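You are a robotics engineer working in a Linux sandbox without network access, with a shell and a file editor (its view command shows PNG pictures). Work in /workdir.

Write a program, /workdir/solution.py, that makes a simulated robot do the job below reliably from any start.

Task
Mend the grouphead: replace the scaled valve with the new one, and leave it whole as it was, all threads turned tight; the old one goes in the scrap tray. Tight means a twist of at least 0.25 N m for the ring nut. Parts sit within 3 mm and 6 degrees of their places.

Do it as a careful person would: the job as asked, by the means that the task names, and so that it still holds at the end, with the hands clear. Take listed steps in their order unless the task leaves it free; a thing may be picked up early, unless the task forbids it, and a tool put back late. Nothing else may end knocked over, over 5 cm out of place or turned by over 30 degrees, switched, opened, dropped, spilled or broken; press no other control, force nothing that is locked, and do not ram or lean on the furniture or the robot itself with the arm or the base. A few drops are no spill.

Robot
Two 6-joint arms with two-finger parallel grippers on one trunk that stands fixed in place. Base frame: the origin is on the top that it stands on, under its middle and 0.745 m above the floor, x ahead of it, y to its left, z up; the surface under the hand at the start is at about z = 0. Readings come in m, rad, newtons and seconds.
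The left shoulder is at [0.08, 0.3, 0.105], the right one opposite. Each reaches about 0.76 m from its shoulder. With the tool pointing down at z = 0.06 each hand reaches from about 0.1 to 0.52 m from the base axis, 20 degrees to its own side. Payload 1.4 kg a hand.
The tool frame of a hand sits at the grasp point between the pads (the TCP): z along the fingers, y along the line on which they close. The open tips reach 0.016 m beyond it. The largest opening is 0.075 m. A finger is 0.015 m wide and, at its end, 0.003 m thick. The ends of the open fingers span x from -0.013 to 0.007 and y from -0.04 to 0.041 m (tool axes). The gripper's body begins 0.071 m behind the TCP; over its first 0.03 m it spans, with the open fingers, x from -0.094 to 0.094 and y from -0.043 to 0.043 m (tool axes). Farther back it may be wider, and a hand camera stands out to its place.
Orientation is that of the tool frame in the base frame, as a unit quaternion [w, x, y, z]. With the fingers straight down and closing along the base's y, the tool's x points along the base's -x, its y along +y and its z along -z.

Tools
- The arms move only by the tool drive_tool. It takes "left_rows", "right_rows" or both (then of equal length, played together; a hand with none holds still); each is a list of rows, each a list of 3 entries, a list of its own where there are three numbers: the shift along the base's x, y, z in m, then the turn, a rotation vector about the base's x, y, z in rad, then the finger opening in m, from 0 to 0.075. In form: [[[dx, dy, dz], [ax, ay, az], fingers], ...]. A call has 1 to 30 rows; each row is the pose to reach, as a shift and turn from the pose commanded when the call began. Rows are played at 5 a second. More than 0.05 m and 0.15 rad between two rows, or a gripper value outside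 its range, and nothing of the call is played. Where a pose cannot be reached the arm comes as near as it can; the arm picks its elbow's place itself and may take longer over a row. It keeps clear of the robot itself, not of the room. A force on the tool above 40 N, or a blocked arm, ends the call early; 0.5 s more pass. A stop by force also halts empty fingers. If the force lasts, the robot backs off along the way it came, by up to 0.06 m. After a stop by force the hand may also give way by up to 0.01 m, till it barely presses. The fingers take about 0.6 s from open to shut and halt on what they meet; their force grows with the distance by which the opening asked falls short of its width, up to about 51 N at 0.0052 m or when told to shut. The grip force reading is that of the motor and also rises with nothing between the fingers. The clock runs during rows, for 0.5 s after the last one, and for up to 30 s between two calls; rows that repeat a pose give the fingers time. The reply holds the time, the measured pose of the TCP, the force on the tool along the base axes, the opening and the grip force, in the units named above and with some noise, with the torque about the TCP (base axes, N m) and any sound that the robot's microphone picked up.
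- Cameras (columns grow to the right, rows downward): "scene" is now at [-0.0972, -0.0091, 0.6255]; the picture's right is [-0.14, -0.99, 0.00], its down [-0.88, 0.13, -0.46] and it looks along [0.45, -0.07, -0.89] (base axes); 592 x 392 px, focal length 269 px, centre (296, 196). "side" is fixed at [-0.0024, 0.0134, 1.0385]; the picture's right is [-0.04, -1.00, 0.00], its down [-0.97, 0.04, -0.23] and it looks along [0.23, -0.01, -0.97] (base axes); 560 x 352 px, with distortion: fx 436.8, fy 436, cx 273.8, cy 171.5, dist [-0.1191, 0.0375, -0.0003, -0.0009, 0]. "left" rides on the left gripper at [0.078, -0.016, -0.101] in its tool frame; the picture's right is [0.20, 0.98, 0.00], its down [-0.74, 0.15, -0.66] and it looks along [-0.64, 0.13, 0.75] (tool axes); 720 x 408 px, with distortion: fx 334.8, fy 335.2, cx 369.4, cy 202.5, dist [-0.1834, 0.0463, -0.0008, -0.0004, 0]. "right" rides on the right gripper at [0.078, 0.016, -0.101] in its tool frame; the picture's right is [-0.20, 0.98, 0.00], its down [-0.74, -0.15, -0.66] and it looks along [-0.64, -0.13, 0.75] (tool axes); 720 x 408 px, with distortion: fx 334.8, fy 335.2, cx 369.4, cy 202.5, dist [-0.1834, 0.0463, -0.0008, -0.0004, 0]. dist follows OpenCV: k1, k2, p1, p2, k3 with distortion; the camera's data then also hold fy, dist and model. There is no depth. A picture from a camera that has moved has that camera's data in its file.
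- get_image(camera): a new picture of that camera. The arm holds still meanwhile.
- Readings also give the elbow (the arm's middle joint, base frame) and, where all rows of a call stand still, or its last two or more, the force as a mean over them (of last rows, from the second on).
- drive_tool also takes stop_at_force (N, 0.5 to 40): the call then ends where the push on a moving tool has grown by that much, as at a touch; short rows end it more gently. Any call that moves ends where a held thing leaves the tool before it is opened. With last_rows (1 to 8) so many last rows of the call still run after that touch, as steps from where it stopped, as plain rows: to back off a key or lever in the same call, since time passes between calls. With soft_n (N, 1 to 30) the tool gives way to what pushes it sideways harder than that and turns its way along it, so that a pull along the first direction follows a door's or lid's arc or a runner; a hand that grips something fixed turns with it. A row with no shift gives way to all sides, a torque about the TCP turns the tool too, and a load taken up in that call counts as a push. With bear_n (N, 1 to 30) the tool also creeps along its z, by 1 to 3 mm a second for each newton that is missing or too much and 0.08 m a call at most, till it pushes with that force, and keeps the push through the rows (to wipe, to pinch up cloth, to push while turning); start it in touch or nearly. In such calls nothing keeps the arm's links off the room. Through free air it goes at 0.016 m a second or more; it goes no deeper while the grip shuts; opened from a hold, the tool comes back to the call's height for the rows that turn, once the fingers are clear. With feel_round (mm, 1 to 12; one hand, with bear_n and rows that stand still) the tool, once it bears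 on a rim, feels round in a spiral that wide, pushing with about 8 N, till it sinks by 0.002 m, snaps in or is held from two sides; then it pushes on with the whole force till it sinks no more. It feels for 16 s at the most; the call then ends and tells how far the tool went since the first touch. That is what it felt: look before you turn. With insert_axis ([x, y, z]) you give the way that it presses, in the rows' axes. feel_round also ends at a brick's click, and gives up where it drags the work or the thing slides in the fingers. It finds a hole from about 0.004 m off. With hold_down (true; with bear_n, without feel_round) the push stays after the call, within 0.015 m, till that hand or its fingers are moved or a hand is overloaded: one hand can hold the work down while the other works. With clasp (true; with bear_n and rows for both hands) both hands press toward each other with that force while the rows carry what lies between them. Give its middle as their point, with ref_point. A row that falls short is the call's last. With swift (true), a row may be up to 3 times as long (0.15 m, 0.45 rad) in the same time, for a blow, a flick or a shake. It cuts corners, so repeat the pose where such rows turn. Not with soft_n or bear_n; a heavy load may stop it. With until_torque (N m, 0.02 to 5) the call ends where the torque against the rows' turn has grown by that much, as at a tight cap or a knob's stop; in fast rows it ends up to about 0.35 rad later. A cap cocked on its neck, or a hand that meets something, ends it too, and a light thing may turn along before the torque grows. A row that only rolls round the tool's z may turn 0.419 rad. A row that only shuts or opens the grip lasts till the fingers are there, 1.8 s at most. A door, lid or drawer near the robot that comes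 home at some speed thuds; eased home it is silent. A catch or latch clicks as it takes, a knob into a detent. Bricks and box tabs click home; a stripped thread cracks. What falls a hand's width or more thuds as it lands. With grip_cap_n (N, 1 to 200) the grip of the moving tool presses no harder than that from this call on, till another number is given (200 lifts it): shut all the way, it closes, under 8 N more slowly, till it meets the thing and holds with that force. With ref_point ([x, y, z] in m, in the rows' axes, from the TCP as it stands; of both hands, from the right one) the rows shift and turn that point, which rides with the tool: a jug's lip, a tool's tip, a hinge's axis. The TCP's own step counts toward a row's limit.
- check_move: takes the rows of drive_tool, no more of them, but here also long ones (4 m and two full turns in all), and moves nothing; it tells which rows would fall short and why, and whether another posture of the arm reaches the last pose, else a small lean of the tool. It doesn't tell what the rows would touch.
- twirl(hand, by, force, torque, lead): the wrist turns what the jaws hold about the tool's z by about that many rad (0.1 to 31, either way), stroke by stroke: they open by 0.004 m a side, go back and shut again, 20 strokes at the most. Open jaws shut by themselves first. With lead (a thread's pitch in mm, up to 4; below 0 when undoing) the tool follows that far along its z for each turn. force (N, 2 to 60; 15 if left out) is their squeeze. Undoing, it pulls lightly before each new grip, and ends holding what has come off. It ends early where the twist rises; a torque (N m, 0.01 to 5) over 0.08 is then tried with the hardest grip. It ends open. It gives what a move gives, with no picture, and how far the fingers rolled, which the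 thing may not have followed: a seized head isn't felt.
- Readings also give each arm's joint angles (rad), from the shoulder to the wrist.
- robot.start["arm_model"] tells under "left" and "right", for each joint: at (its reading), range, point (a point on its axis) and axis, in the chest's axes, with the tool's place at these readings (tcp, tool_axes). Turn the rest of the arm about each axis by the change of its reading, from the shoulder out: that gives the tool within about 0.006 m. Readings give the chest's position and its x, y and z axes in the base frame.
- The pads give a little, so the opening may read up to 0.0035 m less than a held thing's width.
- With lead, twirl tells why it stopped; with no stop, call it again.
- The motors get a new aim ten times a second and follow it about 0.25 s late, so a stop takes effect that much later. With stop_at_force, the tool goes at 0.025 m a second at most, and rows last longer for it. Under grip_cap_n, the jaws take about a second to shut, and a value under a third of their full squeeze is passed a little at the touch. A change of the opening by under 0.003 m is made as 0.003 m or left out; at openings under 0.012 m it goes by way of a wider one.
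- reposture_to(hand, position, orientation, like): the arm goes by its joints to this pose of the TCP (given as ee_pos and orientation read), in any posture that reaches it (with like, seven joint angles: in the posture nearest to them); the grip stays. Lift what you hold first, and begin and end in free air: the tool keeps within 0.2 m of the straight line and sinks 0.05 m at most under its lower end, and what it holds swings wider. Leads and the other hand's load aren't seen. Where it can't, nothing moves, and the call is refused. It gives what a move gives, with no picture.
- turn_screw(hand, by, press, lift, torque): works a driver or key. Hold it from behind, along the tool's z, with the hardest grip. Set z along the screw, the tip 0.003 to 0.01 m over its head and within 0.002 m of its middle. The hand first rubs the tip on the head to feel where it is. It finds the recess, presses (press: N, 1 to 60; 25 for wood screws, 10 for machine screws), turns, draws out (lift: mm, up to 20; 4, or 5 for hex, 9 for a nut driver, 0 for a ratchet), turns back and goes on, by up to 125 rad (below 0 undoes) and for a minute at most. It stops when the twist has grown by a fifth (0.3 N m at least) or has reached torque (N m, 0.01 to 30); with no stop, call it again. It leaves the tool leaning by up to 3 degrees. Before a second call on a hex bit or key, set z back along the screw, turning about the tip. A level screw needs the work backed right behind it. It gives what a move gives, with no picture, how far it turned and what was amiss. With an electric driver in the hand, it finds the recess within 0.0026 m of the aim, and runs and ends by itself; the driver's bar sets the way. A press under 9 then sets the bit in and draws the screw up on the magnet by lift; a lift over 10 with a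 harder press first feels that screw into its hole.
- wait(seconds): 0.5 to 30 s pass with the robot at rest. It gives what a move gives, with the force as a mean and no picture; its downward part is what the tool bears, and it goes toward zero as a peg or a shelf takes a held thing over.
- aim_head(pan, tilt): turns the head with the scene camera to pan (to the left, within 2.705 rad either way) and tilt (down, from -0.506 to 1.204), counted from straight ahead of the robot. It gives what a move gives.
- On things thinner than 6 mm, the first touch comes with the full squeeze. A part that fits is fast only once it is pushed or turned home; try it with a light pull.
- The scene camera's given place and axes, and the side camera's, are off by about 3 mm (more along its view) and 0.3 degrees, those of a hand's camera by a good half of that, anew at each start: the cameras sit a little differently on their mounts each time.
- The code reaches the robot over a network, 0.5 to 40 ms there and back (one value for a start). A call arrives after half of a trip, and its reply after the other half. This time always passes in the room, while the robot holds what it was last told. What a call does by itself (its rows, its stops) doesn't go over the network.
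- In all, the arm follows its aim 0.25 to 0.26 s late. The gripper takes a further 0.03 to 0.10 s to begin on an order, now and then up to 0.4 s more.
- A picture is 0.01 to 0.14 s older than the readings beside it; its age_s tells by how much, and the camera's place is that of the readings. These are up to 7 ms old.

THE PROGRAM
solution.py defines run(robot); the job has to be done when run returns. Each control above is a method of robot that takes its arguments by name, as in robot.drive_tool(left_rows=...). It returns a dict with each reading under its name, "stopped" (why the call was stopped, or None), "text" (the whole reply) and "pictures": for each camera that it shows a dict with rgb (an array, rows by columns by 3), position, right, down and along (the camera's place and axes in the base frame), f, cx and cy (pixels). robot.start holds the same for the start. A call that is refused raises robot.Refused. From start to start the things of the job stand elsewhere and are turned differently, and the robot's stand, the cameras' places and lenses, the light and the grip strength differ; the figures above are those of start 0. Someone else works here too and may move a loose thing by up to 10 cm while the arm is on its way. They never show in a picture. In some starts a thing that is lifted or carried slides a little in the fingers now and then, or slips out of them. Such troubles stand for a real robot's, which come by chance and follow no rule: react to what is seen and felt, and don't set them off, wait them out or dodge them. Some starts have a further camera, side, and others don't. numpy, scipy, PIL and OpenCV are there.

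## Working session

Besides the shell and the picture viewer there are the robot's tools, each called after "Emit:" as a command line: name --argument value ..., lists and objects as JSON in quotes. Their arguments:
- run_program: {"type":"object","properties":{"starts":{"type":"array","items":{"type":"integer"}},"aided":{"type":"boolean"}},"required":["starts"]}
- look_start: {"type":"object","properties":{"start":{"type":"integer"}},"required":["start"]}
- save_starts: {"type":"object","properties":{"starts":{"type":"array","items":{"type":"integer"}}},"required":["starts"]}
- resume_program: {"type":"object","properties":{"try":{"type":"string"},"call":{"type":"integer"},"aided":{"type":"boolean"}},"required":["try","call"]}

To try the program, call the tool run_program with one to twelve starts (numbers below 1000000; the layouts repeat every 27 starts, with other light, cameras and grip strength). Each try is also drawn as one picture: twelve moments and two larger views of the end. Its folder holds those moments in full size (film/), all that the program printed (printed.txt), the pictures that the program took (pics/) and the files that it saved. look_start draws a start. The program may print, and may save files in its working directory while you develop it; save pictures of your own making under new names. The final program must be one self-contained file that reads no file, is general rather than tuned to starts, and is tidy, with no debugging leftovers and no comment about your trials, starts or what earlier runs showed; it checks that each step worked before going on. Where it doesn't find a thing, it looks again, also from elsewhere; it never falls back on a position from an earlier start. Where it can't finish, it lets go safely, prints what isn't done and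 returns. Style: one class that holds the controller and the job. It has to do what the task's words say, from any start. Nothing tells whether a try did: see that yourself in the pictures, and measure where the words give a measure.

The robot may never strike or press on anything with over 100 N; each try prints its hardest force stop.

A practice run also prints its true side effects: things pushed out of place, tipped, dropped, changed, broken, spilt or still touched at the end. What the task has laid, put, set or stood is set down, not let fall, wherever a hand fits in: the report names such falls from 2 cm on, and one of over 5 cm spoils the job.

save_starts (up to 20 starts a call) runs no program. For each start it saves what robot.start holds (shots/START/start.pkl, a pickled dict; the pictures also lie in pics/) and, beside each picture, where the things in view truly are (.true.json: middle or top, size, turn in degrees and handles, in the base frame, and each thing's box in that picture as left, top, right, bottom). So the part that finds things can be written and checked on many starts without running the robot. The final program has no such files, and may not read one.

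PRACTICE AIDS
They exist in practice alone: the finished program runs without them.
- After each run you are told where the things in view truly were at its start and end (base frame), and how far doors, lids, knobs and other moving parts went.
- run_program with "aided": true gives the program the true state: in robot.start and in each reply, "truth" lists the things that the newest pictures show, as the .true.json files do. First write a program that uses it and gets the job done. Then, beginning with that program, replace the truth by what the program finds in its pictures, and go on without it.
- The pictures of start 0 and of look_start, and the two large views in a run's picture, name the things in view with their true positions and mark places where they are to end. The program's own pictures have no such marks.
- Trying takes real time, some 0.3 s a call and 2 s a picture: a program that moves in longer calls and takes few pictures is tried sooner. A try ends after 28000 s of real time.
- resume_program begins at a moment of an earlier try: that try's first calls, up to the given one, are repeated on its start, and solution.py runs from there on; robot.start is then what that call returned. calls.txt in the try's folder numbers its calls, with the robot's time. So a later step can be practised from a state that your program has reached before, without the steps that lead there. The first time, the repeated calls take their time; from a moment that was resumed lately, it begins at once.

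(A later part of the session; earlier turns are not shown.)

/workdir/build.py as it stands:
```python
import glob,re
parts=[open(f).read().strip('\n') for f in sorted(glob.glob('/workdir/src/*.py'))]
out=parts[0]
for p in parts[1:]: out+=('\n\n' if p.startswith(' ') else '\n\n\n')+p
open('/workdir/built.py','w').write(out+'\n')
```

```bash
cd /workdir; python build.py; cp built.py solution.py; sed -n 1,620p built.py
```

```text
"""Replace the scaled valve of a grouphead with the new one.

The ring nut, the cover and the spring come off and are stood on the board, the old valve is laid
in the scrap tray, the new one goes in, and the rest goes back in reverse order. The hand cameras
track the edges of the board and the grouphead, which tells where the soft arms truly are.
Lengths are in metres and angles in radians.
"""
from itertools import product
from types import SimpleNamespace as Record

import cv2
import numpy as np
from scipy.spatial.transform import Rotation

X, Y, Z = np.eye(3)
HANDS = ('left', 'right')
JOINTS = [0, 1, 3, 4, 5, 6]  # the readings that belong to real joints
STRETCH = 0.98  # the cosine of the least bend of an elbow
DARK, LIGHT, ANY, BRASS, RED, STRIPED = range(6)  # how a thing stands out from what lies behind it

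# The shapes of the things. Board and grouphead have their origin under the valve's axis.
BOARD_TOP = 0.012
BOARD = (-0.140, -0.250, 0.0), (0.110, 0.250, BOARD_TOP)
SOCKETS, SOCKET_TOP = ((0.0452, -0.1352), (0.0452, -0.1953)), 0.0275
PEG = (0.050, 0.120)
PLATE = (-0.1101, -0.060, BOARD_TOP), (0.065, 0.060, 0.0267)
UPRIGHT = (0.0503, -0.045, 0.020), (0.0625, 0.045, 0.0832)
MOUTH_TOP, BORE = 0.097, 0.0128
MOUTH = [(0.085, MOUTH_TOP, 0.018, BRASS)]
TRAY, TRAY_FLOOR = ((-0.045, -0.055, 0.0), (0.045, 0.055, 0.022)), 0.004
LEAFLET_LEAN = 0.48  # the leaflet has its origin in the middle of its front foot
LEAFLET = (0.0, -0.210, 0.0), (0.004, 0.210, 0.297)
LEAFLET_PANEL = (0.0, -0.194, 0.024), (0.0, -0.057, 0.118)
PITCH, THREAD = 0.002, 0.0064  # the nut's rise for each turn, and until it is free
TIGHT = 0.55  # the twist in N m as it is read, which includes the wrist's friction
ATTEMPTS = 8
BENCH = -0.47, 0.62  # the arms stay between these values of y

# The parts: sections (bottom, top, radius, look) along the axis, rings (height, radius) on the end
# faces, the height of the foot when fitted, how far above that it is already guided, the fingers'
# squeeze in newtons and, the best first, the tilts at which it rests and the heights and widths to take it at.
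NUT = dict(name='ring nut', sections=[(0.0, 0.019, 0.0236, BRASS)], rings=[(0.0, 0.0185), (0.019, 0.0138)],
           seat=0.087, guided=0.004, rests=(0, np.pi / 2), squeeze=40, holds=[(0.020, 0.047), (-0.001, 0.047)])
COVER = dict(name='valve cover', rings=[(0.0, 0.009), (0.046, 0.0097)],
             sections=[(0.0, 0.012, 0.0123, BRASS), (0.012, 0.015, 0.0175, ANY), (0.015, 0.043, 0.0127, ANY),
                       (0.043, 0.046, 0.0097, ANY)],
             seat=0.085, guided=0.006, rests=(0, 1.73), squeeze=30, holds=[(0.039, 0.0254), (-0.006, 0.0246)])
SPRING = dict(name='valve spring', sections=[(0.001, 0.037, 0.0075, STRIPED)], rings=[],
              seat=0.079, guided=0.012, rests=(0, np.pi / 2), squeeze=15, holds=[(0.038, 0.0164), (0.027, 0.0164)])
NEW_VALVE = dict(name='new valve', rings=[],
                 sections=[(0.0, 0.012, 0.003, BRASS), (0.012, 0.014, 0.0105, DARK), (0.014, 0.019, 0.011, BRASS),
                           (0.019, 0.062, 0.004, BRASS)],
                 seat=0.060, guided=0.010, rests=(1.73, 0), squeeze=30,
                 holds=[(0.058, 0.008), (0.046, 0.008), (0.008, 0.022), (0.036, 0.008)])
OLD_VALVE = dict(NEW_VALVE, name='scaled valve',
                 sections=[(*shape, ANY if look == BRASS else look) for *shape, look in NEW_VALVE['sections']])

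# The hand in the tool frame; a finger's y counts from its inner face.
OPEN, RELEASE = 0.075, 0.018
DOWNWARD = np.diag([-1.0, 1.0, -1.0, 1.0])
FINGER_EDGES = [((0.0072, 0.0070, -0.0136), (0.0072, 0.0023, 0.0124), Y),
                ((0.0059, 0.0, 0.0144), (-0.0044, 0.0, 0.0144), Z),
                ((-0.0044, 0.0, 0.0144), (-0.0171, 0.0, 0.0001), -X),
                ((-0.0171, 0.0, 0.0001), (-0.0266, 0.0, -0.0139), -X)]
FINGER_HULL = np.array([(0.007, 0, 0.0145), (0.0075, 0.0025, 0.013), (-0.0045, 0, 0.0145), (-0.017, 0, 0),
                        (0.0075, 0.007, -0.014), (-0.027, 0, -0.014), (0.0075, 0.026, -0.050), (0.0075, 0.026, -0.072),
                        (0.0075, 0, -0.072), (-0.045, 0.003, -0.045), (-0.045, 0.003, -0.072)])
FINGER_BALLS = np.array([(0.005, 0.001, 0.0142, 0.002), (-0.003, 0.001, 0.0142, 0.002), (0.004, 0.002, 0.003, 0.004),
                         (-0.011, 0.002, 0.003, 0.004), (0.002, 0.003, -0.012, 0.006), (-0.020, 0.003, -0.012, 0.007),
                         (-0.002, 0.008, -0.030, 0.012), (-0.030, 0.006, -0.032, 0.012), (-0.004, 0.014, -0.055, 0.018),
                         (-0.045, 0.012, -0.056, 0.018)])
HAND_BALLS = np.array([(x, y, z, 0.024) for x, z in ((-0.076, -0.068), (-0.040, -0.078), (-0.005, -0.085))
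                       for y in (-0.045, 0, 0.045)]
                      + [(0.085, 0, -0.110, 0.036), (0.040, 0, -0.130, 0.022),
                         (-0.044, 0, -0.125, 0.045), (-0.044, 0, -0.166, 0.045)])
WRIST_BALLS = np.array([(-0.070, 0, 0.074, 0.042), (-0.045, 0, 0.040, 0.040)])  # the wrist's motor, on the fourth link

# The belief: for each arm the steady joint errors, the shift of its foot, the joint errors that pass
# with the posture, the error of its camera's mount and the joints' sag when the hand is held level;
# then how the grouphead has shifted. The links also trail their motors by the gears' play.
STEADY, FOOT, PASSING, MOUNT, SAG = slice(0, 6), slice(6, 9), slice(9, 15), slice(15, 21), slice(21, 27)
ARM_MEAN = np.r_[np.zeros(21), 0, 0.001, 0.006, 0.008, 0, 0]
ARM_SPREAD = np.r_[[0.03] * 6, 0.007, 0.007, 0.003, [0.004] * 6, 0.0012, 0.0012, 0.0022, [0.002] * 3,
                   0, 0.003, 0.007, 0.005, 0, 0]
HEAD = slice(54, 57)
PLAY = np.array([0.0024, 0.0006, 0, 0, 0.0014, 0.0015])


# ---------------------------------------------------------------- geometry
# Poses are 4 x 4 matrices; these functions also take stacks of them.

def spin(vector):
    vector = np.asarray(vector, float)
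    return Rotation.from_rotvec(vector.reshape(-1, 3)).as_matrix().reshape(vector.shape + (3,))


def pose(position=(0, 0, 0), rotation=np.eye(3)):
    position, rotation = np.asarray(position, float), np.asarray(rotation, float)
    result = np.zeros(np.broadcast_shapes(position.shape[:-1], rotation.shape[:-2]) + (4, 4))
    result[..., :3, :3], result[..., :3, 3], result[..., 3, 3] = rotation, position, 1
    return result


def turn(axis, angle):
    return pose(rotation=spin(np.multiply.outer(angle, axis)))


def rise(height):
    return pose(np.multiply.outer(height, Z))


def flat(place):
    """The pose for (x, y, yaw) on the table."""
    place = np.asarray(place, float)
    return pose(place * [1, 1, 0], spin(place * Z))


def inverse(frame):
    return np.linalg.inv(frame)


def carry(frame, points):
    return points @ np.swapaxes(frame[..., :3, :3], -1, -2) + frame[..., None, :3, 3]


def length(vector):
    return np.linalg.norm(vector, axis=-1)


def unit(vector):
    return vector / (length(vector)[..., None] + 1e-12)


def turn_between(first, second):
    return Rotation.from_matrix(second[..., :3, :3] @ np.swapaxes(first[..., :3, :3], -1, -2)).as_rotvec()


def aligned(direction, onto):
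    """The shortest rotation that takes one direction onto another."""
    axis = np.cross(direction, onto)
    angle = np.arctan2(length(axis), direction @ onto)
    return spin((unit(axis) if length(axis) > 1e-9 else X) * angle)


def blend(first, second, shares):
    """Poses on the straight way from one pose to another."""
    shares = np.asarray(shares, float)[:, None]
    return pose(first[:3, 3] + shares * (second[:3, 3] - first[:3, 3]),
                spin(shares * turn_between(first, second)) @ first[:3, :3])


def level_grid(xs, ys, height):
    return np.stack(np.meshgrid(xs, ys, [height], indexing='ij'), -1)[:, :, 0]


def box(frame, low, high):
    low, high = np.array(low), np.array(high)
    return inverse(frame @ pose((low + high) / 2)), (high - low) / 2


def cylinder(frame, x, y, bottom, top, radius):
    return inverse(frame @ pose([x, y, (bottom + top) / 2])), np.array([radius, (top - bottom) / 2])


def widened(solids, margin):
    return [(into, np.r_[half[:-1] + margin, half[-1]]) for into, half in solids]


def distance(solids, points):
    """Signed distance of each point from the nearest of the boxes and cylinders."""
    shape, points = points.shape[:-1], points.reshape(-1, 3).T.astype(np.float32)
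    nearest = np.full(points.shape[1], 1.0, np.float32)
    for into, half in solids:
        into = into.astype(np.float32)
        local = np.abs(into[:3, :3] @ points + into[:3, 3:])
        if len(half) == 2:
            local = np.stack([np.hypot(local[0], local[1]), local[2]])
        local -= half[:, None].astype(np.float32)
        nearest = np.minimum(nearest, np.sqrt((np.maximum(local, 0) ** 2).sum(0)) + np.minimum(local.max(0), 0))
    return nearest.reshape(shape)


def in_sight(solids, points, eye, skip=0.004, slack=0.0):
    """Which points the eye sees past the solids."""
    steps = skip + 0.2 * np.linspace(0, 1, 40) ** 2
    way = eye - points
    along = np.minimum(steps, length(way)[:, None])[..., None] * unit(way)[:, None]
    return distance(solids, points[:, None] + along).min(1) > slack


ROUND = turn(Z, np.arange(36) * np.pi / 18)


# -------------------------------------------------------------- kinematics

def read_chain(start, hand):
    """Link offsets, joint axes and limits of an arm with all its joints at zero."""
    model = start['arm_model'][hand]
    at, points, axes, limits = (np.array(model[key], float)[JOINTS] for key in ('at', 'point', 'axis', 'range'))
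    frame = pose(start['chest position'], np.transpose(start['chest axes']))
    for i, (point, axis) in enumerate(zip(points.copy(), axes.copy())):
        points[i], axes[i] = carry(frame, point[None])[0], np.round(frame[:3, :3] @ axis)
        frame = frame @ pose(point) @ turn(unit(axis), -at[i]) @ pose(-point)
    tool = frame @ pose(model['tcp'], np.transpose(model['tool_axes']))
    points[4:, 0], points[:, 1] = points[5, 0], points[0, 1]
    offsets = np.diff(points, axis=0, prepend=0)
    upper, fore = (offset[2] + 1j * offset[0] for offset in offsets[2:4])
    limits[2, 0] = np.arccos(STRETCH) - np.angle(fore / upper)
    return Record(offsets=offsets, axes=axes, limits=limits, tool=pose(tool[:3, 3] - points[5], np.round(tool[:3, :3])))


def link_frames(chain, joints):
    """The frames after each of the six joints, then that of the tool."""
    frames = [np.eye(4)]
    for i in range(6):
        frames.append(frames[-1] @ pose(chain.offsets[i], spin(joints[..., i, None] * chain.axes[i])))
    return frames[1:] + [frames[-1] @ chain.tool]


def solve_joints(chain, tool):
    """Closed-form inverse kinematics; a pose beyond the arm's length gives joints outside their limits."""
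    wrist = tool @ inverse(chain.tool)
    reach = wrist[..., :3, 3] - chain.offsets[0]
    heading = np.arctan2(reach[..., 1], reach[..., 0])
    rest = spin(-heading[..., None] * Z) @ wrist[..., :3, :3]
    side = chain.axes[4, 0]
    pitch = np.arctan2(side * rest[..., 0, 1], side * rest[..., 2, 1]) % (2 * np.pi)
    shoulder, upper, fore, neck = (offset[2] + 1j * offset[0] for offset in chain.offsets[1:5])
    span = reach[..., 2] + 1j * length(reach[..., :2]) - shoulder - neck * np.exp(1j * pitch)
    cosine = (abs(span) ** 2 - abs(upper) ** 2 - abs(fore) ** 2) / (2 * abs(upper * fore))
    elbow = np.arccos(np.clip(cosine, -1, STRETCH)) - np.maximum(cosine - STRETCH, 0) - np.angle(fore / upper)
    lift = np.angle(span / (upper + fore * np.exp(1j * elbow)))
    return np.stack([heading * chain.axes[0, 2], lift, elbow, pitch - lift - elbow,
                     np.arccos(np.clip(rest[..., 1, 1], -1, 1)),
                     np.arctan2(side * rest[..., 1, 0], -side * rest[..., 1, 2])], -1)


def joint_room(chain, joints):
    return np.minimum(joints - chain.limits[:, 0], chain.limits[:, 1] - joints).min(-1)


# ------------------------------------------------------------------ vision
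# An edge point is a row: position, direction along the edge, outward direction, kind.

def read_view(picture):
    """A picture with its lens, its given pose and the channels in which edges are sought."""
    rgb = picture['rgb'].astype(np.float32)
    red, green, blue = np.moveaxis(rgb + 12, 2, 0)
    grey = np.log((red + green + blue) / 3)
    smooth, disc = cv2.GaussianBlur(grey, (0, 0), 0.8), cv2.getStructuringElement(cv2.MORPH_ELLIPSE, (9, 9))
    stripes = cv2.morphologyEx(smooth, cv2.MORPH_CLOSE, disc) - cv2.morphologyEx(smooth, cv2.MORPH_OPEN, disc)
    axes = Rotation.from_matrix(np.transpose([picture['right'], picture['down'], picture['along']])).as_matrix()
    return Record(rgb=rgb, frame=pose(picture['position'], axes), blind=np.zeros(grey.shape, np.uint8),
                  focal=np.array([picture['f'], picture.get('fy', picture['f'])]),
                  centre=np.array([picture['cx'], picture['cy']]), lens=np.array(picture.get('dist', np.zeros(5))),
                  channels={DARK: grey, LIGHT: -grey, ANY: grey, BRASS: np.log(blue / green), RED: np.log(green / red),
                            STRIPED: -2 * cv2.GaussianBlur(np.minimum(stripes, 0.3), (0, 0), 1.0)})


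def distort(view, xy):
    k1, k2, p1, p2, k3 = view.lens
    x, y = xy[..., 0], xy[..., 1]
    r2 = np.minimum(x * x + y * y, 4)
    gain = 1 + r2 * (k1 + r2 * (k2 + r2 * k3))
    return np.stack([x * gain + 2 * p1 * x * y + p2 * (r2 + 2 * x * x),
                     y * gain + 2 * p2 * x * y + p1 * (r2 + 2 * y * y)], -1)


def pixels(view, points):
    """Pixels of points given in the camera's frame."""
    return distort(view, points[..., :2] / np.maximum(points[..., 2:], 1e-3)) * view.focal + view.centre


def project(view, points):
    return pixels(view, carry(inverse(view.frame), points))


def sample(image, pixel, outside=0.0):
    where = pixel.astype(np.float32).reshape(-1, pixel.shape[-2], 2)
    values = cv2.remap(image, where, None, cv2.INTER_LINEAR, borderMode=cv2.BORDER_CONSTANT, borderValue=outside)
    return values.reshape(pixel.shape[:-1] + image.shape[2:])


def unseen(view, pixel):
    return sample(view.blind, pixel, 1) > 0


def paint(view, image, corners):
    """Fill the convex hull of points, given in the camera's frame, into an image."""
    shares = np.linspace(0, 1, 5)[:, None, None, None]
    points = (corners[:, None] * shares + corners[None] * (1 - shares)).reshape(-1, 3)
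    points = points[points[:, 2] > 0.3 * length(points)]
    if len(points) > 2:
        cv2.fillConvexPoly(image, cv2.convexHull(np.round(pixels(view, points)).astype(np.int32)), 1)


def blanked(view, solids, margin):
    """A copy of a view in which the solids are blanked out."""
    blind = view.blind.copy()
    for into, half in solids:
        half = half + margin
        if len(half) == 2:
            corners = np.vstack([circle(z * Z, half[0], ANY, half[0] / 2)[:, :3] for z in (-half[1], half[1])])
        else:
            corners = half * np.array(list(product((-1, 1), repeat=3)))
< truncated lines 306-350 >
...s(angle), np.sin(angle), 0])
                edges.append(line(radius * outward + bottom * Z, radius * outward + top * Z, outward, kind, step))
        for height, sign in ((bottom, -1), (top, 1)):
            rim = circle(height * Z, radius, kind, step)
            sight = eye - rim[:, :3]
            contour = ((sight * rim[:, 6:9]).sum(1) > 0) != (sign * sight[:, 2] > 0)
            rim[:, 6:9] = unit(rim[:, 6:9] + sign * Z)
            edges.append(rim[contour])
    edges = np.vstack(edges)
    solids = lathe_solids(np.eye(4), sections)
    free = distance(solids, edges[:, :3] + 0.0006 * edges[:, 6:9]) > 0.0003
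    return edges[free & in_sight(solids, edges[:, :3], eye, 0.001, -0.0002)]


def part_outline(part, eye):
    """A part's edge points. Brass counts double on a part that also mirrors its surroundings."""
    edges = lathe_outline(part.sections, eye, 0.002)
    rings = [circle(height * Z, radius, ANY, 0.002) for height, radius in part.rings
             if (eye[2] > height) == (height > 0)]
    return np.vstack([edges] + rings + [edges[edges[:, 9] == BRASS]] * (part.sections[-1][3] != BRASS))


def middle_of(part, frame):
    return frame[..., :3, 3] + part.height / 2 * frame[..., :3, 2]


def displaced(part, frame, steps):
    """A part's pose after shifts and turns about its middle; two more numbers may widen and lengthen it."""
    rotation = spin(steps[..., 3:6]) @ frame[:3, :3]
    if steps.shape[-1] > 6:
        rotation = rotation * (1 + steps[..., None, [6, 6, 7]])
    return pose(middle_of(part, frame) + steps[..., :3], rotation) @ rise(-part.height / 2)


def edge_response(view, pixel, normal, kinds, reach):
    """How well each place along each edge point's normal looks like that edge, in half pixels."""
    offsets = np.arange(-reach - 1, reach + 1.01, 0.5)
    across = pixel[:, None] + offsets[:, None] * normal[:, None]
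    along = (normal[:, ::-1] * [1, -1])[:, None]
    response = np.zeros((len(pixel), len(offsets) - 4), np.float32)
    for kind in np.unique(kinds):
        rows = kinds == kind
        profile = sum(sample(view.channels[kind], across[rows] + k * along[rows], np.nan) for k in (-1, 0, 1)) / 3
        step = np.nan_to_num(profile[:, 4:] + profile[:, 3:-1] - profile[:, 1:-3] - profile[:, :-4]) / 2
        response[rows] = np.abs(step) if kind == ANY else step
    return offsets[2:-2], response * ~unseen(view, across[:, 2:-2])


def nearest_peaks(offsets, response, spread):
    """Offset and strength of the best response near the middle of each row."""
    left, middle, right = response[:, :-2], response[:, 1:-1], response[:, 2:]
    merit = middle * ((middle >= left) & (middle > right)) * np.exp(-0.5 * (offsets[1:-1] / spread) ** 2)
    best = np.arange(len(response)), merit.argmax(1)
    left, middle, right = left[best], middle[best], right[best]
    between = np.clip(0.5 * (left - right) / np.minimum(left - 2 * middle + right, -1e-9), -1, 1)
    return offsets[1:-1][best[1]] + 0.5 * between, middle * (merit[best] > 0)


def linearise(view, bodies, state, basis):
    """Pixels, normals and kinds of the visible edge points, and their shift along each basis column."""
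    states = state + 1e-3 * np.vstack([0 * state, basis.T])
    points, edges, owner = [], [], []
    for index, (place, outline) in enumerate(bodies):
        frames = place(states)
        own = outline(inverse(frames[0])[:3, 3])
        own = own[carry(frames[0], own[:, :3])[:, 2] > 0.02]
        ahead, beside = (carry(frames[0], own[:, :3] + 1e-4 * own[:, k:k + 3]) for k in (3, 6))
        points.append(np.concatenate([carry(frames, own[:, :3]), [ahead, beside]]))
        edges.append(own)
        owner += [index] * len(own)
    pixel, kinds = pixels(view, np.concatenate(points, 1)), np.vstack(edges)[:, 9]
    if not len(kinds):
        return None
    normal = unit(pixel[-2] - pixel[0])[:, ::-1] * [1, -1]
    normal *= np.where(((pixel[-1] - pixel[0]) * normal).sum(1) < 0, -1, 1)[:, None]
    shift = ((pixel[1:-2] - pixel[0]) * normal).sum(2).T / 1e-3
    seen = ~unseen(view, pixel[0]) & (np.abs(pixel[0] - view.centre) < view.centre + 20).all(1)
    if seen.sum() < 6:
        return None
    return Record(pixel=pixel[0][seen], normal=normal[seen], kinds=kinds[seen], shift=shift[seen],
                  owner=np.array(owner)[seen])


def search_edges(view, edges, offset, scale):
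    """Sample steps from the prior, shrunk by scale, and home in on the one that covers most edges."""
    reach = int(np.clip(3 * scale * np.percentile(length(edges.shift), 80), 5, 70))
    blur = max(1.0, reach / 12)
    offsets, response = edge_response(view, edges.pixel, edges.normal, edges.kinds, reach)
    response = cv2.dilate(np.clip(response, 0, 0.3), np.ones((1, int(2 * blur) | 1)))
    response = cv2.GaussianBlur(response, (0, 1), 2 * blur)
    axes = np.linalg.svd(edges.shift, full_matrices=False)[2][:10]
    shift, random = edges.shift @ axes.T, np.random.default_rng(0)
    middle, spread = np.zeros(len(axes)), scale ** 2 * np.eye(len(axes))
    for _ in range(6):
        steps = random.multivariate_normal(middle, spread, 1200)
        columns = np.clip(np.round(2 * (steps @ shift.T + reach)).astype(int), 0, len(offsets) - 1)
        merit = response[np.arange(len(response)), columns].mean(1) - 0.0015 * length(offset + steps @ axes) ** 2
        best = steps[np.argsort(-merit)[:30]]
        middle, spread = best.mean(0), 1.5 * np.cov(best.T) + 1e-4 * scale ** 2 * np.eye(len(axes))
    return best[0] @ axes


def fit_edges(view, bodies, mean, cov, noise=0.7):
    """Refine a Gaussian belief so that the bodies' outlines lie on edges in the picture.

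    Each body is a pair of functions: its poses in the camera's frame for a stack of states, and
    its edge points for an eye position. The result also tells how many points found their edge.
    """
    values, vectors = np.linalg.eigh(cov)
    basis = (vectors * np.sqrt(np.maximum(values, 0)))[:, values > 1e-14]
    offset, nothing = np.zeros(basis.shape[1]), np.zeros(len(bodies))
    failed = Record(mean=mean, cov=cov, count=nothing, found=nothing, share=nothing, strength=nothing, surprise=0.0)
    for scale in (1.0, 0.4, 0.15):
        edges = linearise(view, bodies, mean + basis @ offset, basis)
        if edges is None:
            return failed
        if scale * np.percentile(length(edges.shift), 80) < 1.2:
            break
        offset += search_edges(view, edges, offset, scale)
    for reach, width in ((5, 2.0), (4, 1.4), (3, 1.0), (3, 0.9)):
        edges = linearise(view, bodies, mean + basis @ offset, basis)
        if edges is None:
            return failed
        miss, strength = nearest_peaks(*edge_response(view, edges.pixel, edges.normal, edges.kinds, reach), reach / 1.5)
        trust, step = np.clip((strength - 0.02) / 0.1, 0, 1), 0 * offset
        for _ in range(5):
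            weight = trust / (1 + ((miss - edges.shift @ step) / width) ** 2) ** 2 / noise ** 2
            information = (edges.shift.T * weight) @ edges.shift + np.eye(len(offset))
            step = np.linalg.solve(information, (edges.shift.T * weight) @ miss - offset)
        offset += step
    hit = (np.abs(miss - edges.shift @ step) < 1.2) & (strength > 0.05)
    count, found, total = (np.bincount(edges.owner, weights, len(bodies))
                           for weights in (None, hit, hit * np.minimum(strength, 0.4)))
    return Record(mean=mean + basis @ offset, cov=basis @ np.linalg.inv(information) @ basis.T,
                  count=count, found=found, share=found / np.maximum(count, 1), strength=total / np.maximum(count, 1),
                  surprise=length(offset))


# --------------------------------------------------------- controller and job

class Mender:
    """Controls the two arms and mends the grouphead. A step that fails raises RuntimeError."""

    def __init__(self, robot):
        self.robot, self.reading = robot, robot.start
        self.mean = np.r_[ARM_MEAN, ARM_MEAN, 0, 0, 0]
        self.cov = np.diag(np.r_[ARM_SPREAD, ARM_SPREAD, 0.002, 0.002, 0.01] ** 2)
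        self.arms = [self.make_arm(hand, index) for index, hand in enumerate(HANDS)]
        self.board = self.tray = self.leaflet = self.scene = None
        self.tight, self.tried = False, []
        self.parts = [Record(**spec, height=spec['sections'][0][0] + spec['sections'][-1][1], frame=None,
                             fitted=spec is not NEW_VALVE, loosened=0.0, last_seen=None, missed_at=[], balked=0)
                      for spec in (NUT, COVER, SPRING, OLD_VALVE, NEW_VALVE)]
        self.nut, self.cover, self.spring, self.old_valve, self.new_valve = self.parts

    def make_arm(self, hand, index):
        size = len(ARM_SPREAD)
        arm = Record(name=hand, chain=read_chain(self.robot.start, hand), own=slice(index * size, (index + 1) * size),
                     opening=OPEN, held=None, in_hand=None, width=0.0, resting=False, aim_known=False, play=0 * PLAY,
                     lag=np.outer([-1, 1], [0.003, 0.011, 0.009, 0.009, 0.007, 0.006]))
        arm.joints = self.read_joints(arm)
        arm.aim = arm.joints.copy()
        camera = read_view(self.robot.start['pictures'][hand]).frame
        arm.mount = inverse(link_frames(arm.chain, arm.joints)[-1]) @ camera
        return arm

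    # ---- where things are believed to be

    def read_joints(self, arm):
        """The joint readings, sharpened with the finer reading of the tool's position."""
        joints = np.array(self.reading[arm.name + '_joint angles'])[JOINTS]
        tips = link_frames(arm.chain, joints + 1e-4 * np.eye(7, 6, -1))[-1][:, :3, 3]
        slope = (tips[1:] - tips[0]).T / 1e-4
        miss = self.reading[arm.name + '_ee_pos'] - tips[0]
        return joints + slope.T @ np.linalg.solve(slope @ slope.T + 0.02 * np.eye(3), miss)

    def joint_errors(self, arm, joints, own):
        sag = own[..., SAG] * np.sin(joints[..., 1:4].sum(-1, keepdims=True))
        return own[..., STEADY] + own[..., PASSING] + sag + arm.play

    def true_frames(self, arm, joints, state=None):
        own = (self.mean if state is None else state)[..., arm.own]
        foot = pose(own[..., FOOT])
        return [foot @ frame for frame in link_frames(arm.chain, joints + self.joint_errors(arm, joints, own))]

    def tool(self, arm):
        return self.true_frames(arm, arm.joints)[-1]

    def mount(self, arm, state):
        error = state[..., arm.own][..., MOUNT]
        return arm.mount @ pose(error[..., :3], spin(error[..., 3:]))

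    def camera(self, arm, state):
        return self.true_frames(arm, arm.joints, state)[-1] @ self.mount(arm, state)

    def joints_for(self, arm, tool):
        """The joint readings at which the tool truly has this pose."""
        own = self.mean[arm.own]
        joints = solve_joints(arm.chain, pose(-own[FOOT]) @ tool)
        return joints - self.joint_errors(arm, joints - own[STEADY], own)

    def grouphead(self, state=None):
        return self.board @ flat((self.mean if state is None else state)[..., HEAD])

    def seat(self, part):
        return self.grouphead() @ rise(part.seat + part.loosened)

    def fixtures(self):
        """The grouphead and what is fixed to the board, as solids."""
        head = self.grouphead()
        return [box(head, *PLATE), box(head, *UPRIGHT), box(head, (-0.03, -0.02, 0.02), (0.05, 0.02, 0.072)),
                box(head, (-0.01, -0.043, 0.04), (0.01, 0, 0.06)),
                box(head, (0.04, -0.038, 0.025), (0.05, 0.038, 0.078)),
                cylinder(head, -0.06, 0, 0.02, 0.07, 0.044), cylinder(head, 0, 0, 0.02, 0.085, 0.023),
                cylinder(head, 0, 0, *MOUTH[0][:3]), cylinder(self.board, *PEG, 0, 0.024, 0.004),
                *(cylinder(self.board, x, y, 0, SOCKET_TOP, 0.0115) for x, y in SOCKETS)]

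    def part_solids(self, but=None):
        frames = [(part, self.seat(part) if part.fitted else part.frame) for part in self.parts if part is not but]
        return [solid for part, frame in frames if frame is not None for solid in lathe_solids(frame, part.sections)]

    def loose_things(self, but=None):
        if self.tray is None:
            return self.part_solids(but)
        (x0, y0, _), (x1, y1, top) = TRAY
        walls = (((x0, y0, 0), (x1, y1, TRAY_FLOOR)),
                 ((x0, y0, 0), (x0 + 0.005, y1, top)), ((x1 - 0.005, y0, 0), (x1, y1, top)),
                 ((x0, y0, 0), (x1, y0 + 0.005, top)), ((x0, y1 - 0.005, 0), (x1, y1, top)))
        return self.part_solids(but) + [box(self.tray, *corners) for corners in walls]

    def leaflet_solid(self):
        """The leaflet or, as long as it is not found, all the room where it may stand."""
        if self.leaflet is None:
            return box(self.board @ pose(0.14 * X) @ turn(Y, LEAFLET_LEAN), (0, -0.45, 0), (0.1, 0.45, 0.3))
        return box(self.leaflet @ turn(Y, LEAFLET_LEAN), (-0.005, -0.215, 0), (0.03, 0.215, 0.3))

    def obstacles(self, but=None):
        """The table, the bounds of the bench, the head's post and all that stands there, as solids."""
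        solids = [box(np.eye(4), (-2, -2, -1), (2, 2, 0)), box(np.eye(4), (-2, -2, 0), (2, BENCH[0], 2)),
                  box(np.eye(4), (-2, BENCH[1], 0), (2, 2, 2)), cylinder(np.eye(4), 0, 0, 0, 0.7, 0.05)]
        if self.board is not None:
            solids += [box(self.board, *BOARD), self.leaflet_solid()] + self.fixtures() + self.loose_things(but)
        return solids

    def other(self, arm):
        return self.arms[arm is self.arms[0]]

    def surroundings(self, arm, but=None):
        """What an arm has to keep clear of while the other one waits aside."""
        other = self.other(arm)
        return self.obstacles(but) + self.arm_solids(other, self.joints_for(other, self.aside(other)))

    def arm_solids(self, arm, joints=None):
        frames = self.true_frames(arm, arm.joints if joints is None else joints)
        solids = [box(frames[-1], (-0.10, -0.07, -0.22), (0.12, 0.07, 0.02))]
        for first, last in zip(frames[1:3], frames[2:4]):
            link = last[:3, 3] - first[:3, 3]
            solids.append(cylinder(pose(first[:3, 3], aligned(Z, link)), 0, 0, -0.05, length(link) + 0.05, 0.06))
        return solids

    def clearance(self, arm, joints, solids, opening=None):
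        """The gap between the arm, with what it holds, and the solids, for a stack of postures."""
        frames = self.true_frames(arm, joints)
        finger = FINGER_BALLS + [0, (arm.opening if opening is None else opening) / 2, 0, 0]
        balls = [finger, finger * [1, -1, 1, 1], HAND_BALLS]
        if arm.held is not None and opening is None:
            for bottom, top, radius, _ in arm.held.sections:
                rims = np.vstack([circle(z * Z, radius, ANY, 1)[:, :3] for z in (bottom, top)])
                balls.append(np.c_[carry(arm.in_hand, rims), np.zeros(len(rims))])
        balls = np.vstack(balls)
        shoulder, elbow, wrist = (frame[..., None, :3, 3] for frame in frames[1:4])
```

```bash
cd /workdir; sed -n 620,1080p built.py
```

```text
        shoulder, elbow, wrist = (frame[..., None, :3, 3] for frame in frames[1:4])
        hand = carry(frames[-1], balls[:, :3])
        forearm = elbow + np.linspace(0, 1, 5)[:, None] * (wrist - elbow)
        centres = np.concatenate([hand, carry(frames[3], WRIST_BALLS[:, :3]), forearm], -2)
        gap = (distance(solids, centres) - np.r_[balls[:, 3], WRIST_BALLS[:, 3], [0.055] * 5]).min(-1)
        for link in (elbow - shoulder, -shoulder * Z):
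            along = np.clip(((hand - shoulder) * link).sum(-1) / length(link) ** 2, 0, 1)[..., None]
            gap = np.minimum(gap, (length(hand - shoulder - along * link) - balls[:, 3]).min(-1) - 0.045)
        return gap

    # ---- moving

    def take_reading(self, reply):
        """Note a reply. The errors that depend on the posture fade as an arm moves on."""
        self.reading = reply
        for arm in self.arms:
            joints = self.read_joints(arm)
            kept = np.exp(-length(joints - arm.joints))
            arm.play = np.clip(arm.play + arm.joints - joints, -PLAY, PLAY)
            arm.joints, fade, fresh = joints, np.ones(len(self.mean)), np.zeros(len(self.mean))
            fade[arm.own][PASSING] = kept
            fresh[arm.own][PASSING] = (1 - kept ** 2) * ARM_SPREAD[PASSING] ** 2
            self.mean, self.cov = self.mean * fade, self.cov * np.outer(fade, fade) + np.diag(fresh)

    def drive(self, arm, aims, step, **options):
        """Command the joint aims one after the other. False if the robot ended the move early."""
        way = [arm.aim]
        for aim in aims:
            frames = link_frames(arm.chain, np.linspace(way[-1], aim, 9))[-1]
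            rate = max(length(np.diff(frames[:, :3, 3], axis=0)).max() / step,
                       length(turn_between(frames[:-1], frames[1:])).max() / 0.14)
            way += list(np.linspace(way[-1], aim, int(8 * rate) + 2)[1:])
        way = np.array(way[1:])
        while len(way):
            count = min(len(way), 22)
            frames = link_frames(arm.chain, np.vstack([arm.aim, way[:count]]))[-1]
            rows = [[(frame[:3, 3] - frames[0, :3, 3]).tolist(), turn_between(frames[0], frame).tolist(), arm.opening]
                    for frame in frames[1:]]
            reply = self.robot.drive_tool(**{arm.name + '_rows': rows + rows[-1:] * (count == len(way))}, **options)
            self.take_reading(reply)
            arm.aim, way = way[count - 1], way[count:]
            early = bool(reply['stopped']) or 'out of reach' in reply['text']
            if early:
                arm.aim, arm.aim_known = arm.joints, False
            self.check_hold(arm)
            if early:
                return False
        return True

    def check_hold(self, arm):
        if arm.held is not None and self.reading[arm.name + '_opening'] < arm.width - 0.005:
            part, arm.held = arm.held, None
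            self.lose(part, self.tool(arm) @ arm.in_hand)
            raise RuntimeError(f'the {part.name} slipped out of the fingers')

    def renew_aim(self, arm):
        """After a move that ended early, command the pose that the arm has, so that its command is known."""
        if not arm.aim_known:
            name, aim = arm.name, arm.joints
            try:
                self.take_reading(self.robot.reposture_to(
                    hand=name, position=self.reading[name + '_ee_pos'], orientation=self.reading[name + '_orientation'],
                    like=self.reading[name + '_joint angles']))
                arm.aim, arm.aim_known = aim, True
            except self.robot.Refused:
                return
            self.check_hold(arm)

    def follow(self, arm, way, step=0.035, free=True, **options):
        """Take the joints along a way, each commanded ahead by the lag that its friction causes.

        In free air, the lags that are left at the end are remembered for the next moves.
        """
        self.renew_aim(arm)
        first, last, lag = arm.joints, arm.joints.copy(), arm.aim - arm.joints
        sense, aims = np.zeros(6), []
        for joints in way:
            moves = np.abs(joints - last) > 0.002
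            sense[moves], last[moves] = np.sign(joints - last)[moves], joints[moves]
            usual = np.where(sense > 0, arm.lag[1], arm.lag[0])
            stuck = free & (np.abs(last - first) < 0.008) & (sense * lag > sense * usual)
            lag = np.where(moves & ~stuck, usual, lag)
            aims.append(np.clip(last + lag, arm.chain.limits[:, 0] + 0.006, arm.chain.limits[:, 1] - 0.006))
        arm.resting = False
        whole = self.drive(arm, aims, step, **options)
        if whole and free:
            learning = np.array([sense < 0, sense > 0]) & (np.abs(arm.joints - first) > 0.003)
            arm.lag += 0.3 * learning * np.clip(arm.aim - arm.joints - arm.lag, -0.008, 0.008)
        return whole

    def glide(self, arm, tool, step=0.012, **options):
        """Move the tool in a straight line."""
        now = self.tool(arm)
        count = int(max(length(tool[:3, 3] - now[:3, 3]) / step, length(turn_between(now, tool)) / 0.1)) + 1
        way = self.joints_for(arm, blend(now, tool, np.arange(1, count + 1) / count))
        if joint_room(arm.chain, way).min() < -0.08:
            raise RuntimeError(f'the {arm.name} arm does not reach')
        return self.follow(arm, way, 0.02, **options)

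    def error(self, arm, tools, goal):
        """Shift and turn from a goal, taken at the fingertips or at the foot of what they hold."""
        point = np.r_[0.01 * Z if arm.held is None else arm.in_hand[:3, 3], 1]
        return np.concatenate([((tools - goal) @ point)[..., :3], turn_between(goal, tools)], -1)

    def miss(self, arm, tool):
        return self.error(arm, self.tool(arm), tool)[:3]

    def nudge(self, arm, tool, height_weight=1.0, **options):
        """Make a small move with as few joints as will do, since each lands a little off as it slips.

        Returns False, without moving, where no move promises to end nearer.
        """
        weights = np.array([1, 1, height_weight, 0.035, 0.035, 0.006])
        errors = weights * self.error(arm, self.true_frames(arm, arm.joints + 1e-4 * np.eye(7, 6, -1))[-1], tool)
        slope, choices = (errors[1:] - errors[0]).T / 1e-4, []
        for used in product((0, 1), repeat=6):
            step = np.linalg.lstsq(slope * used, -errors[0], rcond=None)[0]
            step[np.abs(step) < 0.0021] = 0
            scatter = 0.002 * length(slope * (step != 0))
            cost = length(errors[0] + slope @ step) ** 2 + length(scatter) ** 2
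            if np.abs(step).max() < 0.25 and joint_room(arm.chain, arm.joints + step) > 0.005:
                choices.append((cost, step))
        step = min(choices, key=lambda choice: choice[0], default=(0, np.zeros(6)))[1]
        step += np.sign(step) * PLAY + (step != 0) * arm.play
        return step.any() and self.follow(arm, [arm.joints + step], 0.02, **options)

    def settle(self, arm, tool, within=0.001):
        """Move the tool to a pose in free air and correct what the friction leaves."""
        if length(self.miss(arm, tool)) > 0.005 or length(turn_between(self.tool(arm), tool)) > 0.05:
            self.glide(arm, tool)
        for _ in range(6):
            if length(self.miss(arm, tool) * [1, 1, 0.6]) < within or not self.nudge(arm, tool, 0.6):
                break

    def relax(self, arm):
        """Command the joints so that they lean on neither side of their friction, and nothing jolts them on."""
        self.drive(arm, [arm.joints + arm.lag.mean(0)], 0.02)

    def squeeze(self, arm, opening, **options):
        """Set the fingers and return the opening that they reach."""
        arm.opening = opening
        self.drive(arm, [arm.aim], 1.0, **options)
        return self.reading[arm.name + '_opening']

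    def route(self, arm, goal):
        """Postures that lead to the goal on straight, clear ways in joint space."""
        solids, random = self.obstacles() + self.arm_solids(self.other(arm)), np.random.default_rng(0)
        ends = np.array([arm.joints, goal])
        shares = np.linspace(0, 1, 25)[:, None]

        def clear(first, last, gaps):
            way = first + shares * (last - first)
            tips = self.true_frames(arm, way)[-1][:, :3, 3]
            grown = [gap + 0.3 * np.maximum(length(tips - tip) - 0.03, 0) for gap, tip in zip(gaps, tips[[0, -1]])]
            return (self.clearance(arm, way, solids) > np.minimum(np.minimum(*grown) - 0.002, 0.022)).all()

        def cost(way):
            return length(np.diff(way, axis=0) * [1, 1, 1, 0.5, 0.3, 0.2]).sum()

        start_gap, goal_gap = self.clearance(arm, ends, solids)
        if clear(*ends, (start_gap, goal_gap)):
            return [goal]
        nodes = ends[0] + random.choice([0, 0.5, 1], (500, 1)) * (ends[1] - ends[0])
        nodes += random.normal(size=nodes.shape) * [0.2, 0.3, 0.3, 0.3, 0.1, 0.2] * random.uniform(0.3, 1.3, (500, 1))
        nodes = nodes[(joint_room(arm.chain, nodes) > 0.04) & (self.clearance(arm, nodes, solids) > 0.03)]
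        after_start, before_goal = [], []
        for node in sorted(nodes, key=lambda node: cost([ends[0], node, goal])):
            out, home = clear(ends[0], node, (start_gap, 1)), clear(node, goal, (1, goal_gap))
            if out and home:
                return [node, goal]
            after_start += [node] * bool(out)
            before_goal += [node] * bool(home)
        pairs = sorted(product(after_start, before_goal), key=lambda pair: cost([ends[0], *pair, goal]))
        for first, second in pairs[:200]:
            if clear(first, second, (1, 1)):
                return [first, second, goal]
        raise RuntimeError(f'no clear way for the {arm.name} arm')

    def travel(self, arm, tool):
        """Bring the tool to a pose by a clear way."""
        for node in self.route(arm, self.joints_for(arm, tool)):
            if not self.follow(arm, [node]):
                raise RuntimeError(f'the {arm.name} arm was stopped on its way: {self.reading["stopped"]}')

    def aside(self, arm):
        """The tool pose in which an arm is clear of the work and of the head camera's view."""
        shoulder = arm.chain.offsets[0] * [1, 1, 0]
        headings = np.sign(shoulder[1]) * np.arange(0.7, -0.05, -0.1)
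        tools = pose(shoulder) @ turn(Z, headings) @ pose([0.23, 0, 0.15]) @ DOWNWARD
        gaps = self.clearance(arm, self.joints_for(arm, tools), self.obstacles(), OPEN)
        return tools[np.minimum(gaps, 0.04).argmax()]

    def rest(self, arm):
        if not arm.resting:
            self.travel(arm, self.aside(arm))
            arm.resting = True

    def rate(self, arm, tools, opening, solids):
        """The cost of each series of tool poses (the last stack axis); infinite where one is not feasible.

        Margins that were planned with may be used up once a part is in the hand.
        """
        least_room, least_gap = (0.05, 0.0005) if arm.held is None else (0.015, -0.003)
        joints = self.joints_for(arm, tools)
        room = joint_room(arm.chain, joints).min(-1)
        feasible = (room > least_room) & (np.ptp(joints, axis=-2).max(-1) < 1.0)
        gap = np.full(room.shape, -1.0)
        if feasible.any():
            gap[feasible] = self.clearance(arm, joints[feasible], solids, opening).min(-1)
        cost = 0.15 * joints[..., 0, 5] ** 2 + 0.5 * np.exp(-np.maximum(room, 0) / 0.06)
        return np.where(gap > least_gap, cost + np.exp(-np.maximum(gap, -0.01) / 0.004), np.inf)

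    # ---- seeing

    def snap(self, camera):
        return read_view(self.robot.get_image(camera=camera)['pictures'][camera])

    def board_edges(self, eye):
        (x0, y0, _), (x1, y1, top) = BOARD
        corners = np.array([(x0, y0, top), (x1, y0, top), (x1, y1, top), (x0, y1, top)])
        edges = [line(first, last, outward, LIGHT if (eye - first) @ outward > -0.003 else ANY, 0.01)
                 for first, last, outward in zip(corners, np.roll(corners, -1, 0), (-Y, X, Y, -X))]
        if eye[2] < 0.4:
            edges += [circle(np.array([x, y, SOCKET_TOP]), 0.0035, DARK, 0.003) for x, y in SOCKETS]
        return np.vstack(edges)

    def grouphead_edges(self, eye):
        plate = block_outline(*PLATE, 0.005, eye, DARK, 0.005)
        upright = block_outline(*UPRIGHT, 0.0026, eye, DARK, 0.005)
        behind = upright[:, :3] + unit(upright[:, :3] - eye) * np.linspace(0, 0.15, 30)[:, None, None]
        edges = [plate, upright[distance([box(np.eye(4), *PLATE)], behind).min(0) > 0.002]]
        if not self.nut.fitted:
            edges += [lathe_outline(MOUTH, eye, 0.003), circle(MOUTH_TOP * Z, BORE, DARK, 0.003)]
        return np.vstack(edges)

    def unhidden(self, outline, frame, but=None):
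        """An outline function that leaves out what other things hide."""
        solids = self.fixtures() + self.loose_things(but)

        def visible(eye):
            edges = outline(eye)
            points = carry(frame, edges[:, :3] + 0.003 * edges[:, 6:9])
            return edges[in_sight(solids, points, carry(frame, eye[None])[0], 0.006)]
        return visible

    def cover_hand(self, arm, view):
        """Mark what the gripper hides in its own camera's picture."""
        into, half = inverse(self.mount(arm, self.mean)), self.reading[arm.name + '_opening'] / 2
        for side in (-1, 1):
            finger = carry(into, (FINGER_HULL + half * Y) * [1, side, 1])
            paint(view, view.blind, finger[:6])
            paint(view, view.blind, finger[4:])
        paint(view, view.blind, carry(into, np.array(list(product((0.010, -0.02), (-0.064, 0.064), (-0.063, -0.08))))))
        view.blind = cv2.dilate(view.blind, np.ones((7, 7)))

    def look(self, arm):
        """Take a picture with a hand camera and learn from it where the arm and the grouphead are."""
        view = self.snap(arm.name)
        half = self.reading[arm.name + '_opening'] / 2
        if half > 0.03:
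            fingers = np.vstack([line((first + half * Y) * flip, (last + half * Y) * flip, outward * flip, DARK, 0.0025)
                                 for first, last, outward in FINGER_EDGES for flip in (X + Y + Z, X - Y + Z)])
            fit = fit_edges(view, [(lambda s: inverse(self.mount(arm, s)), lambda eye: fingers)], self.mean, self.cov)
            if fit.share[0] > 0.6:
                self.mean, self.cov = fit.mean, fit.cov
        self.cover_hand(arm, view)
        view.frame = self.camera(arm, self.mean)
        view.tracked = self.board is not None and self.track(arm, view)
        view.frame = self.camera(arm, self.mean)
        return view

    def track(self, arm, view):
        """Update the belief from the edges of board and grouphead. True if the grouphead was seen."""
        for part in self.parts:
            frame = self.tool(arm) @ arm.in_hand if part is arm.held else part.frame
            if frame is not None and not part.fitted:
                view = blanked(view, lathe_solids(frame, part.sections), 0.002 if part is arm.held else 0.005)
        bodies = [(lambda s: inverse(self.camera(arm, s)) @ self.board, self.unhidden(self.board_edges, self.board)),
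                  (lambda s: inverse(self.camera(arm, s)) @ self.grouphead(s),
                   self.unhidden(self.grouphead_edges, self.grouphead()))]
        drift = np.zeros(len(self.mean))
        drift[arm.own][PASSING], drift[HEAD] = 0.001, (0.0003, 0.0003, 0.003)
        for doubt in (1, 8):
            fit = fit_edges(view, bodies, self.mean, self.cov + np.diag((doubt * drift) ** 2))
            if fit.found.sum() > max(15, 0.62 * fit.count.sum()):
                self.mean, self.cov = fit.mean, fit.cov
                return fit.found[1] > max(12, 0.5 * fit.count[1])
        return False

    def viewpoints(self, arm, target, away):
        """Tool poses from which the hand camera sees the target, best first."""
        headings, leans = np.meshgrid(np.arange(-np.pi, np.pi, 0.26), np.arange(-0.3, 0.9, 0.15))
        tools = turn(Z, headings.ravel()) @ turn(Y, -leans.ravel()) @ DOWNWARD
        sight = carry(arm.mount, away * unit(np.array([[0, -0.2, 1]])))[0]
        tools[:, :3, 3] = target - tools[:, :3, :3] @ sight
        solids = self.surroundings(arm)
        cost = self.rate(arm, tools[:, None], OPEN, solids) + leans.ravel() ** 2
        tools = tools[[i for i in np.argsort(cost) if cost[i] < np.inf]]
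        if len(tools):
            tools = tools[self.clearance(arm, self.joints_for(arm, tools), solids) > 0.025]
        return [tool for tool in tools if in_sight(solids, target[None], (tool @ arm.mount)[:3, 3], 0.03)[0]]

    def views_of(self, target, distances, arms=None):
        """Pictures of a place from different sides, by the nearer hand as far as it can take them."""
        taken = []
        for away in distances:
            for arm in arms or sorted(self.arms, key=lambda arm: length(arm.chain.offsets[0] - target)):
                tools = [tool for tool in self.viewpoints(arm, target, away)
                         if all(length(turn_between(tool, other)) > 0.8 for other in taken)]
                if tools:
                    self.rest(self.other(arm))
                    arm.opening = OPEN if arm.held is None else arm.opening
                    self.travel(arm, tools[0])
                    taken.append(tools[0])
                    yield self.look(arm)
                    break

    def overview(self):
        """A picture from the head with both arms out of the way."""
        for arm in self.arms:
            self.rest(arm)
        return self.snap('scene')

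    def seek(self, name, find, view):
        """Find a thing in a picture, or else in further ones from the head and the hands."""
        def views():
            yield view
            yield self.overview()
            for y in (0.1, -0.1):
                yield from self.views_of(np.array([0.3, y, 0.08]), (0.34, 0.3))

        for found in map(find, views()):
            if found is not None:
                return found
        raise RuntimeError(f'the {name} is not to be seen')

    def from_above(self, view, image, height):
        """An image laid onto a level plane in 2 mm cells, and the cells' positions."""
        cells = level_grid(np.arange(0.08, 0.7, 0.002), np.arange(-0.6, 0.6, 0.002), height)
        return sample(image, project(view, cells), np.nan), cells

    def fit_flat(self, view, outline, guess, spread, height=0.0):
        """Fit the place (x, y, yaw) of something that stands level."""
        body = lambda s: inverse(view.frame) @ flat(s) @ rise(height), outline
        return fit_edges(view, [body], np.array(guess, float), np.diag(spread) ** 2)

    def find_board(self, view):
        """Find the board by the grouphead's dark plate with white board on both sides."""
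        light, cells = self.from_above(view, view.channels[DARK], PLATE[1][2])
        light = np.nan_to_num(light - np.nanmean(light))
        grid = level_grid(*[np.arange(-0.2, 0.201, 0.002)] * 2, 0.02)
        merits, yaws = [], np.arange(-0.6, 0.61, 0.15)
        for yaw in yaws:
            gap = distance([box(turn(Z, yaw), PLATE[0], PLATE[1][:2] + (1,))], grid + 0.5 * Z)
            dome = distance([cylinder(turn(Z, yaw), -0.05, 0, -1, 1, 0.05)], grid)
            plate, around = (gap < 0) & (dome > 0), (gap > 0.004) & (gap < 0.03)
            merits.append(cv2.filter2D(light, -1, around / around.sum() - plate / plate.sum()))
        merit, fits = np.max(merits, 0), []

        def outline(eye):
            return np.vstack([self.board_edges(eye), block_outline(*PLATE, 0.005, eye, DARK, 0.005)])

        for _ in range(5):
            cell = np.unravel_index(merit.argmax(), merit.shape)
            guess = *cells[cell][:2], yaws[np.argmax(merits, 0)[cell]]
            fits.append(self.fit_flat(view, outline, guess, (0.01, 0.01, 0.1)))
            merit[length(cells - cells[cell]) < 0.05] = -np.inf
        best = max(fits, key=lambda fit: fit.strength[0])
        return flat(best.mean) if best.share[0] > 0.5 else None

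    def find_grouphead(self, view):
        """Find how far the grouphead has been shifted and turned on the board."""
        body = lambda s: inverse(view.frame) @ self.board @ flat(s), self.grouphead_edges
        shifts = np.arange(-0.1, 0.11, 0.04)
        fits = [fit_edges(view, [body], np.array(guess), np.diag([0.02, 0.02, 0.2]) ** 2)
                for guess in product(shifts, shifts, (-0.3, 0.3))]
        best = max(fits, key=lambda fit: fit.strength[0])
        return best.mean if best.share[0] > 0.5 else None

    def sees_grouphead(self, arm):
        return any(view.tracked for view in self.views_of(self.grouphead()[:3, 3] + 0.1 * Z, (0.26, 0.22), [arm]))

    def arrive(self, arm, tool, at_grouphead):
        """Travel to a pose and look. If the grouphead matters and is not recognised, check it from elsewhere."""
        self.travel(arm, tool)
        view = self.look(arm)
        if view.tracked or not at_grouphead:
            return view
        if self.sees_grouphead(arm):
            self.travel(arm, tool)
            return self.look(arm)
        self.mean[HEAD] = self.seek('grouphead', self.find_grouphead, self.overview())
        self.cov[HEAD, HEAD] += np.diag([0.005, 0.005, 0.04]) ** 2
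        self.sees_grouphead(arm)
        raise RuntimeError('the grouphead is not where it was')

    def find_leaflet(self, view):
        """Find the leaflet behind the board by its outline and its dark panel."""
        def outline(eye):
            edges = []
            for ((_, y0, z0), (_, y1, z1)), kind, step in ((LEAFLET, LIGHT, 0.02), (LEAFLET_PANEL, DARK, 0.006)):
                corners = np.array([(0, y0, z0), (0, y1, z0), (0, y1, z1), (0, y0, z1)])
                edges += [line(first, last, outward, kind, step)
                          for first, last, outward in zip(corners, np.roll(corners, -1, 0), (-Z, Y, Z, -Y))]
            edges = np.vstack(edges)
            edges[:, :9] = (edges[:, :9].reshape(-1, 3) @ spin(LEAFLET_LEAN * Y).T).reshape(-1, 9)
            return edges

        yaw = np.arctan2(self.board[1, 0], self.board[0, 0])
        guesses = carry(self.board, np.array([(0.16, y, 0) for y in np.arange(-0.24, 0.25, 0.04)]))
        fits = [self.fit_flat(view, outline, (x, y, yaw), (0.02, 0.02, 0.08)) for x, y, _ in guesses]
        best = max(fits, key=lambda fit: fit.strength[0])
        return flat(best.mean) if best.share[0] > 0.5 else None

    def tray_edges(self, eye):
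        return block_outline(*TRAY, 0.005, eye, RED, 0.005)

    def find_tray(self, view):
        """Find the red tray in a picture."""
        redness, cells = self.from_above(view, -view.channels[RED], BOARD_TOP + TRAY[1][2] / 2)
        count, labels, stats, _ = cv2.connectedComponentsWithStats(np.uint8(redness > np.nanmedian(redness) + 0.5))
        fits = []
        for label in np.flatnonzero((stats[:, 4] > 500) & (stats[:, 4] < 5000)):
            middle = cells[labels == label].mean(0)
            height = min(self.ground(middle), BOARD_TOP)
            for yaw in np.arange(0, np.pi, np.pi / 6):
                fit = self.fit_flat(view, self.tray_edges, (*middle[:2], yaw), (0.008, 0.008, 0.2), height)
                fits.append((fit, height))
        if fits:
            best, height = max(fits, key=lambda pair: pair[0].strength[0])
            if best.share[0] > 0.45:
                return flat(best.mean) @ rise(height)
        return None

    def tray_stays(self, view):
        """Check the tray's place in a hand's picture, and find it anew if it is not there."""
        before, (x, y, height) = self.tray, self.tray[:3, 3]
        guess = x, y, np.arctan2(before[1, 0], before[0, 0])
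        fit = self.fit_flat(view, self.unhidden(self.tray_edges, before), guess, (0.006, 0.006, 0.06), height)
        if fit.found[0] > max(12, 0.5 * fit.count[0]):
            self.tray = flat(fit.mean) @ rise(height)
            return length((self.tray - before)[:3, 3]) < 0.01
        self.tray = None
        self.tray = self.seek('scrap tray', self.find_tray, view)
        return False

    def ground(self, point):
        """The height of the table, the board, the grouphead's plate or the tray's floor under a point."""
        floors = [(self.board, *BOARD), (self.grouphead(), *PLATE)]
        if self.tray is not None:
            floors.append((self.tray, TRAY[0], TRAY[1][:2] + (TRAY_FLOOR,)))
        return max([0.0] + [frame[2, 3] + high[2] for frame, low, high in floors
                            if distance([box(frame, low[:2] + (-1,), high[:2] + (1,))], point[None])[0] < 0])

    # ---- finding the parts

    def resting(self, part, point, heading, tilt):
        """The pose of a part that is tilted from upright and rests at a point's level with its middle over it."""
        frame = turn(Z, heading) @ turn(Y, tilt) @ rise(-part.height / 2)
        lowest = min(frame[2, 3] + z * np.cos(tilt) - radius * abs(np.sin(tilt))
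                     for bottom, top, radius, _ in part.sections for z in (bottom, top))
```

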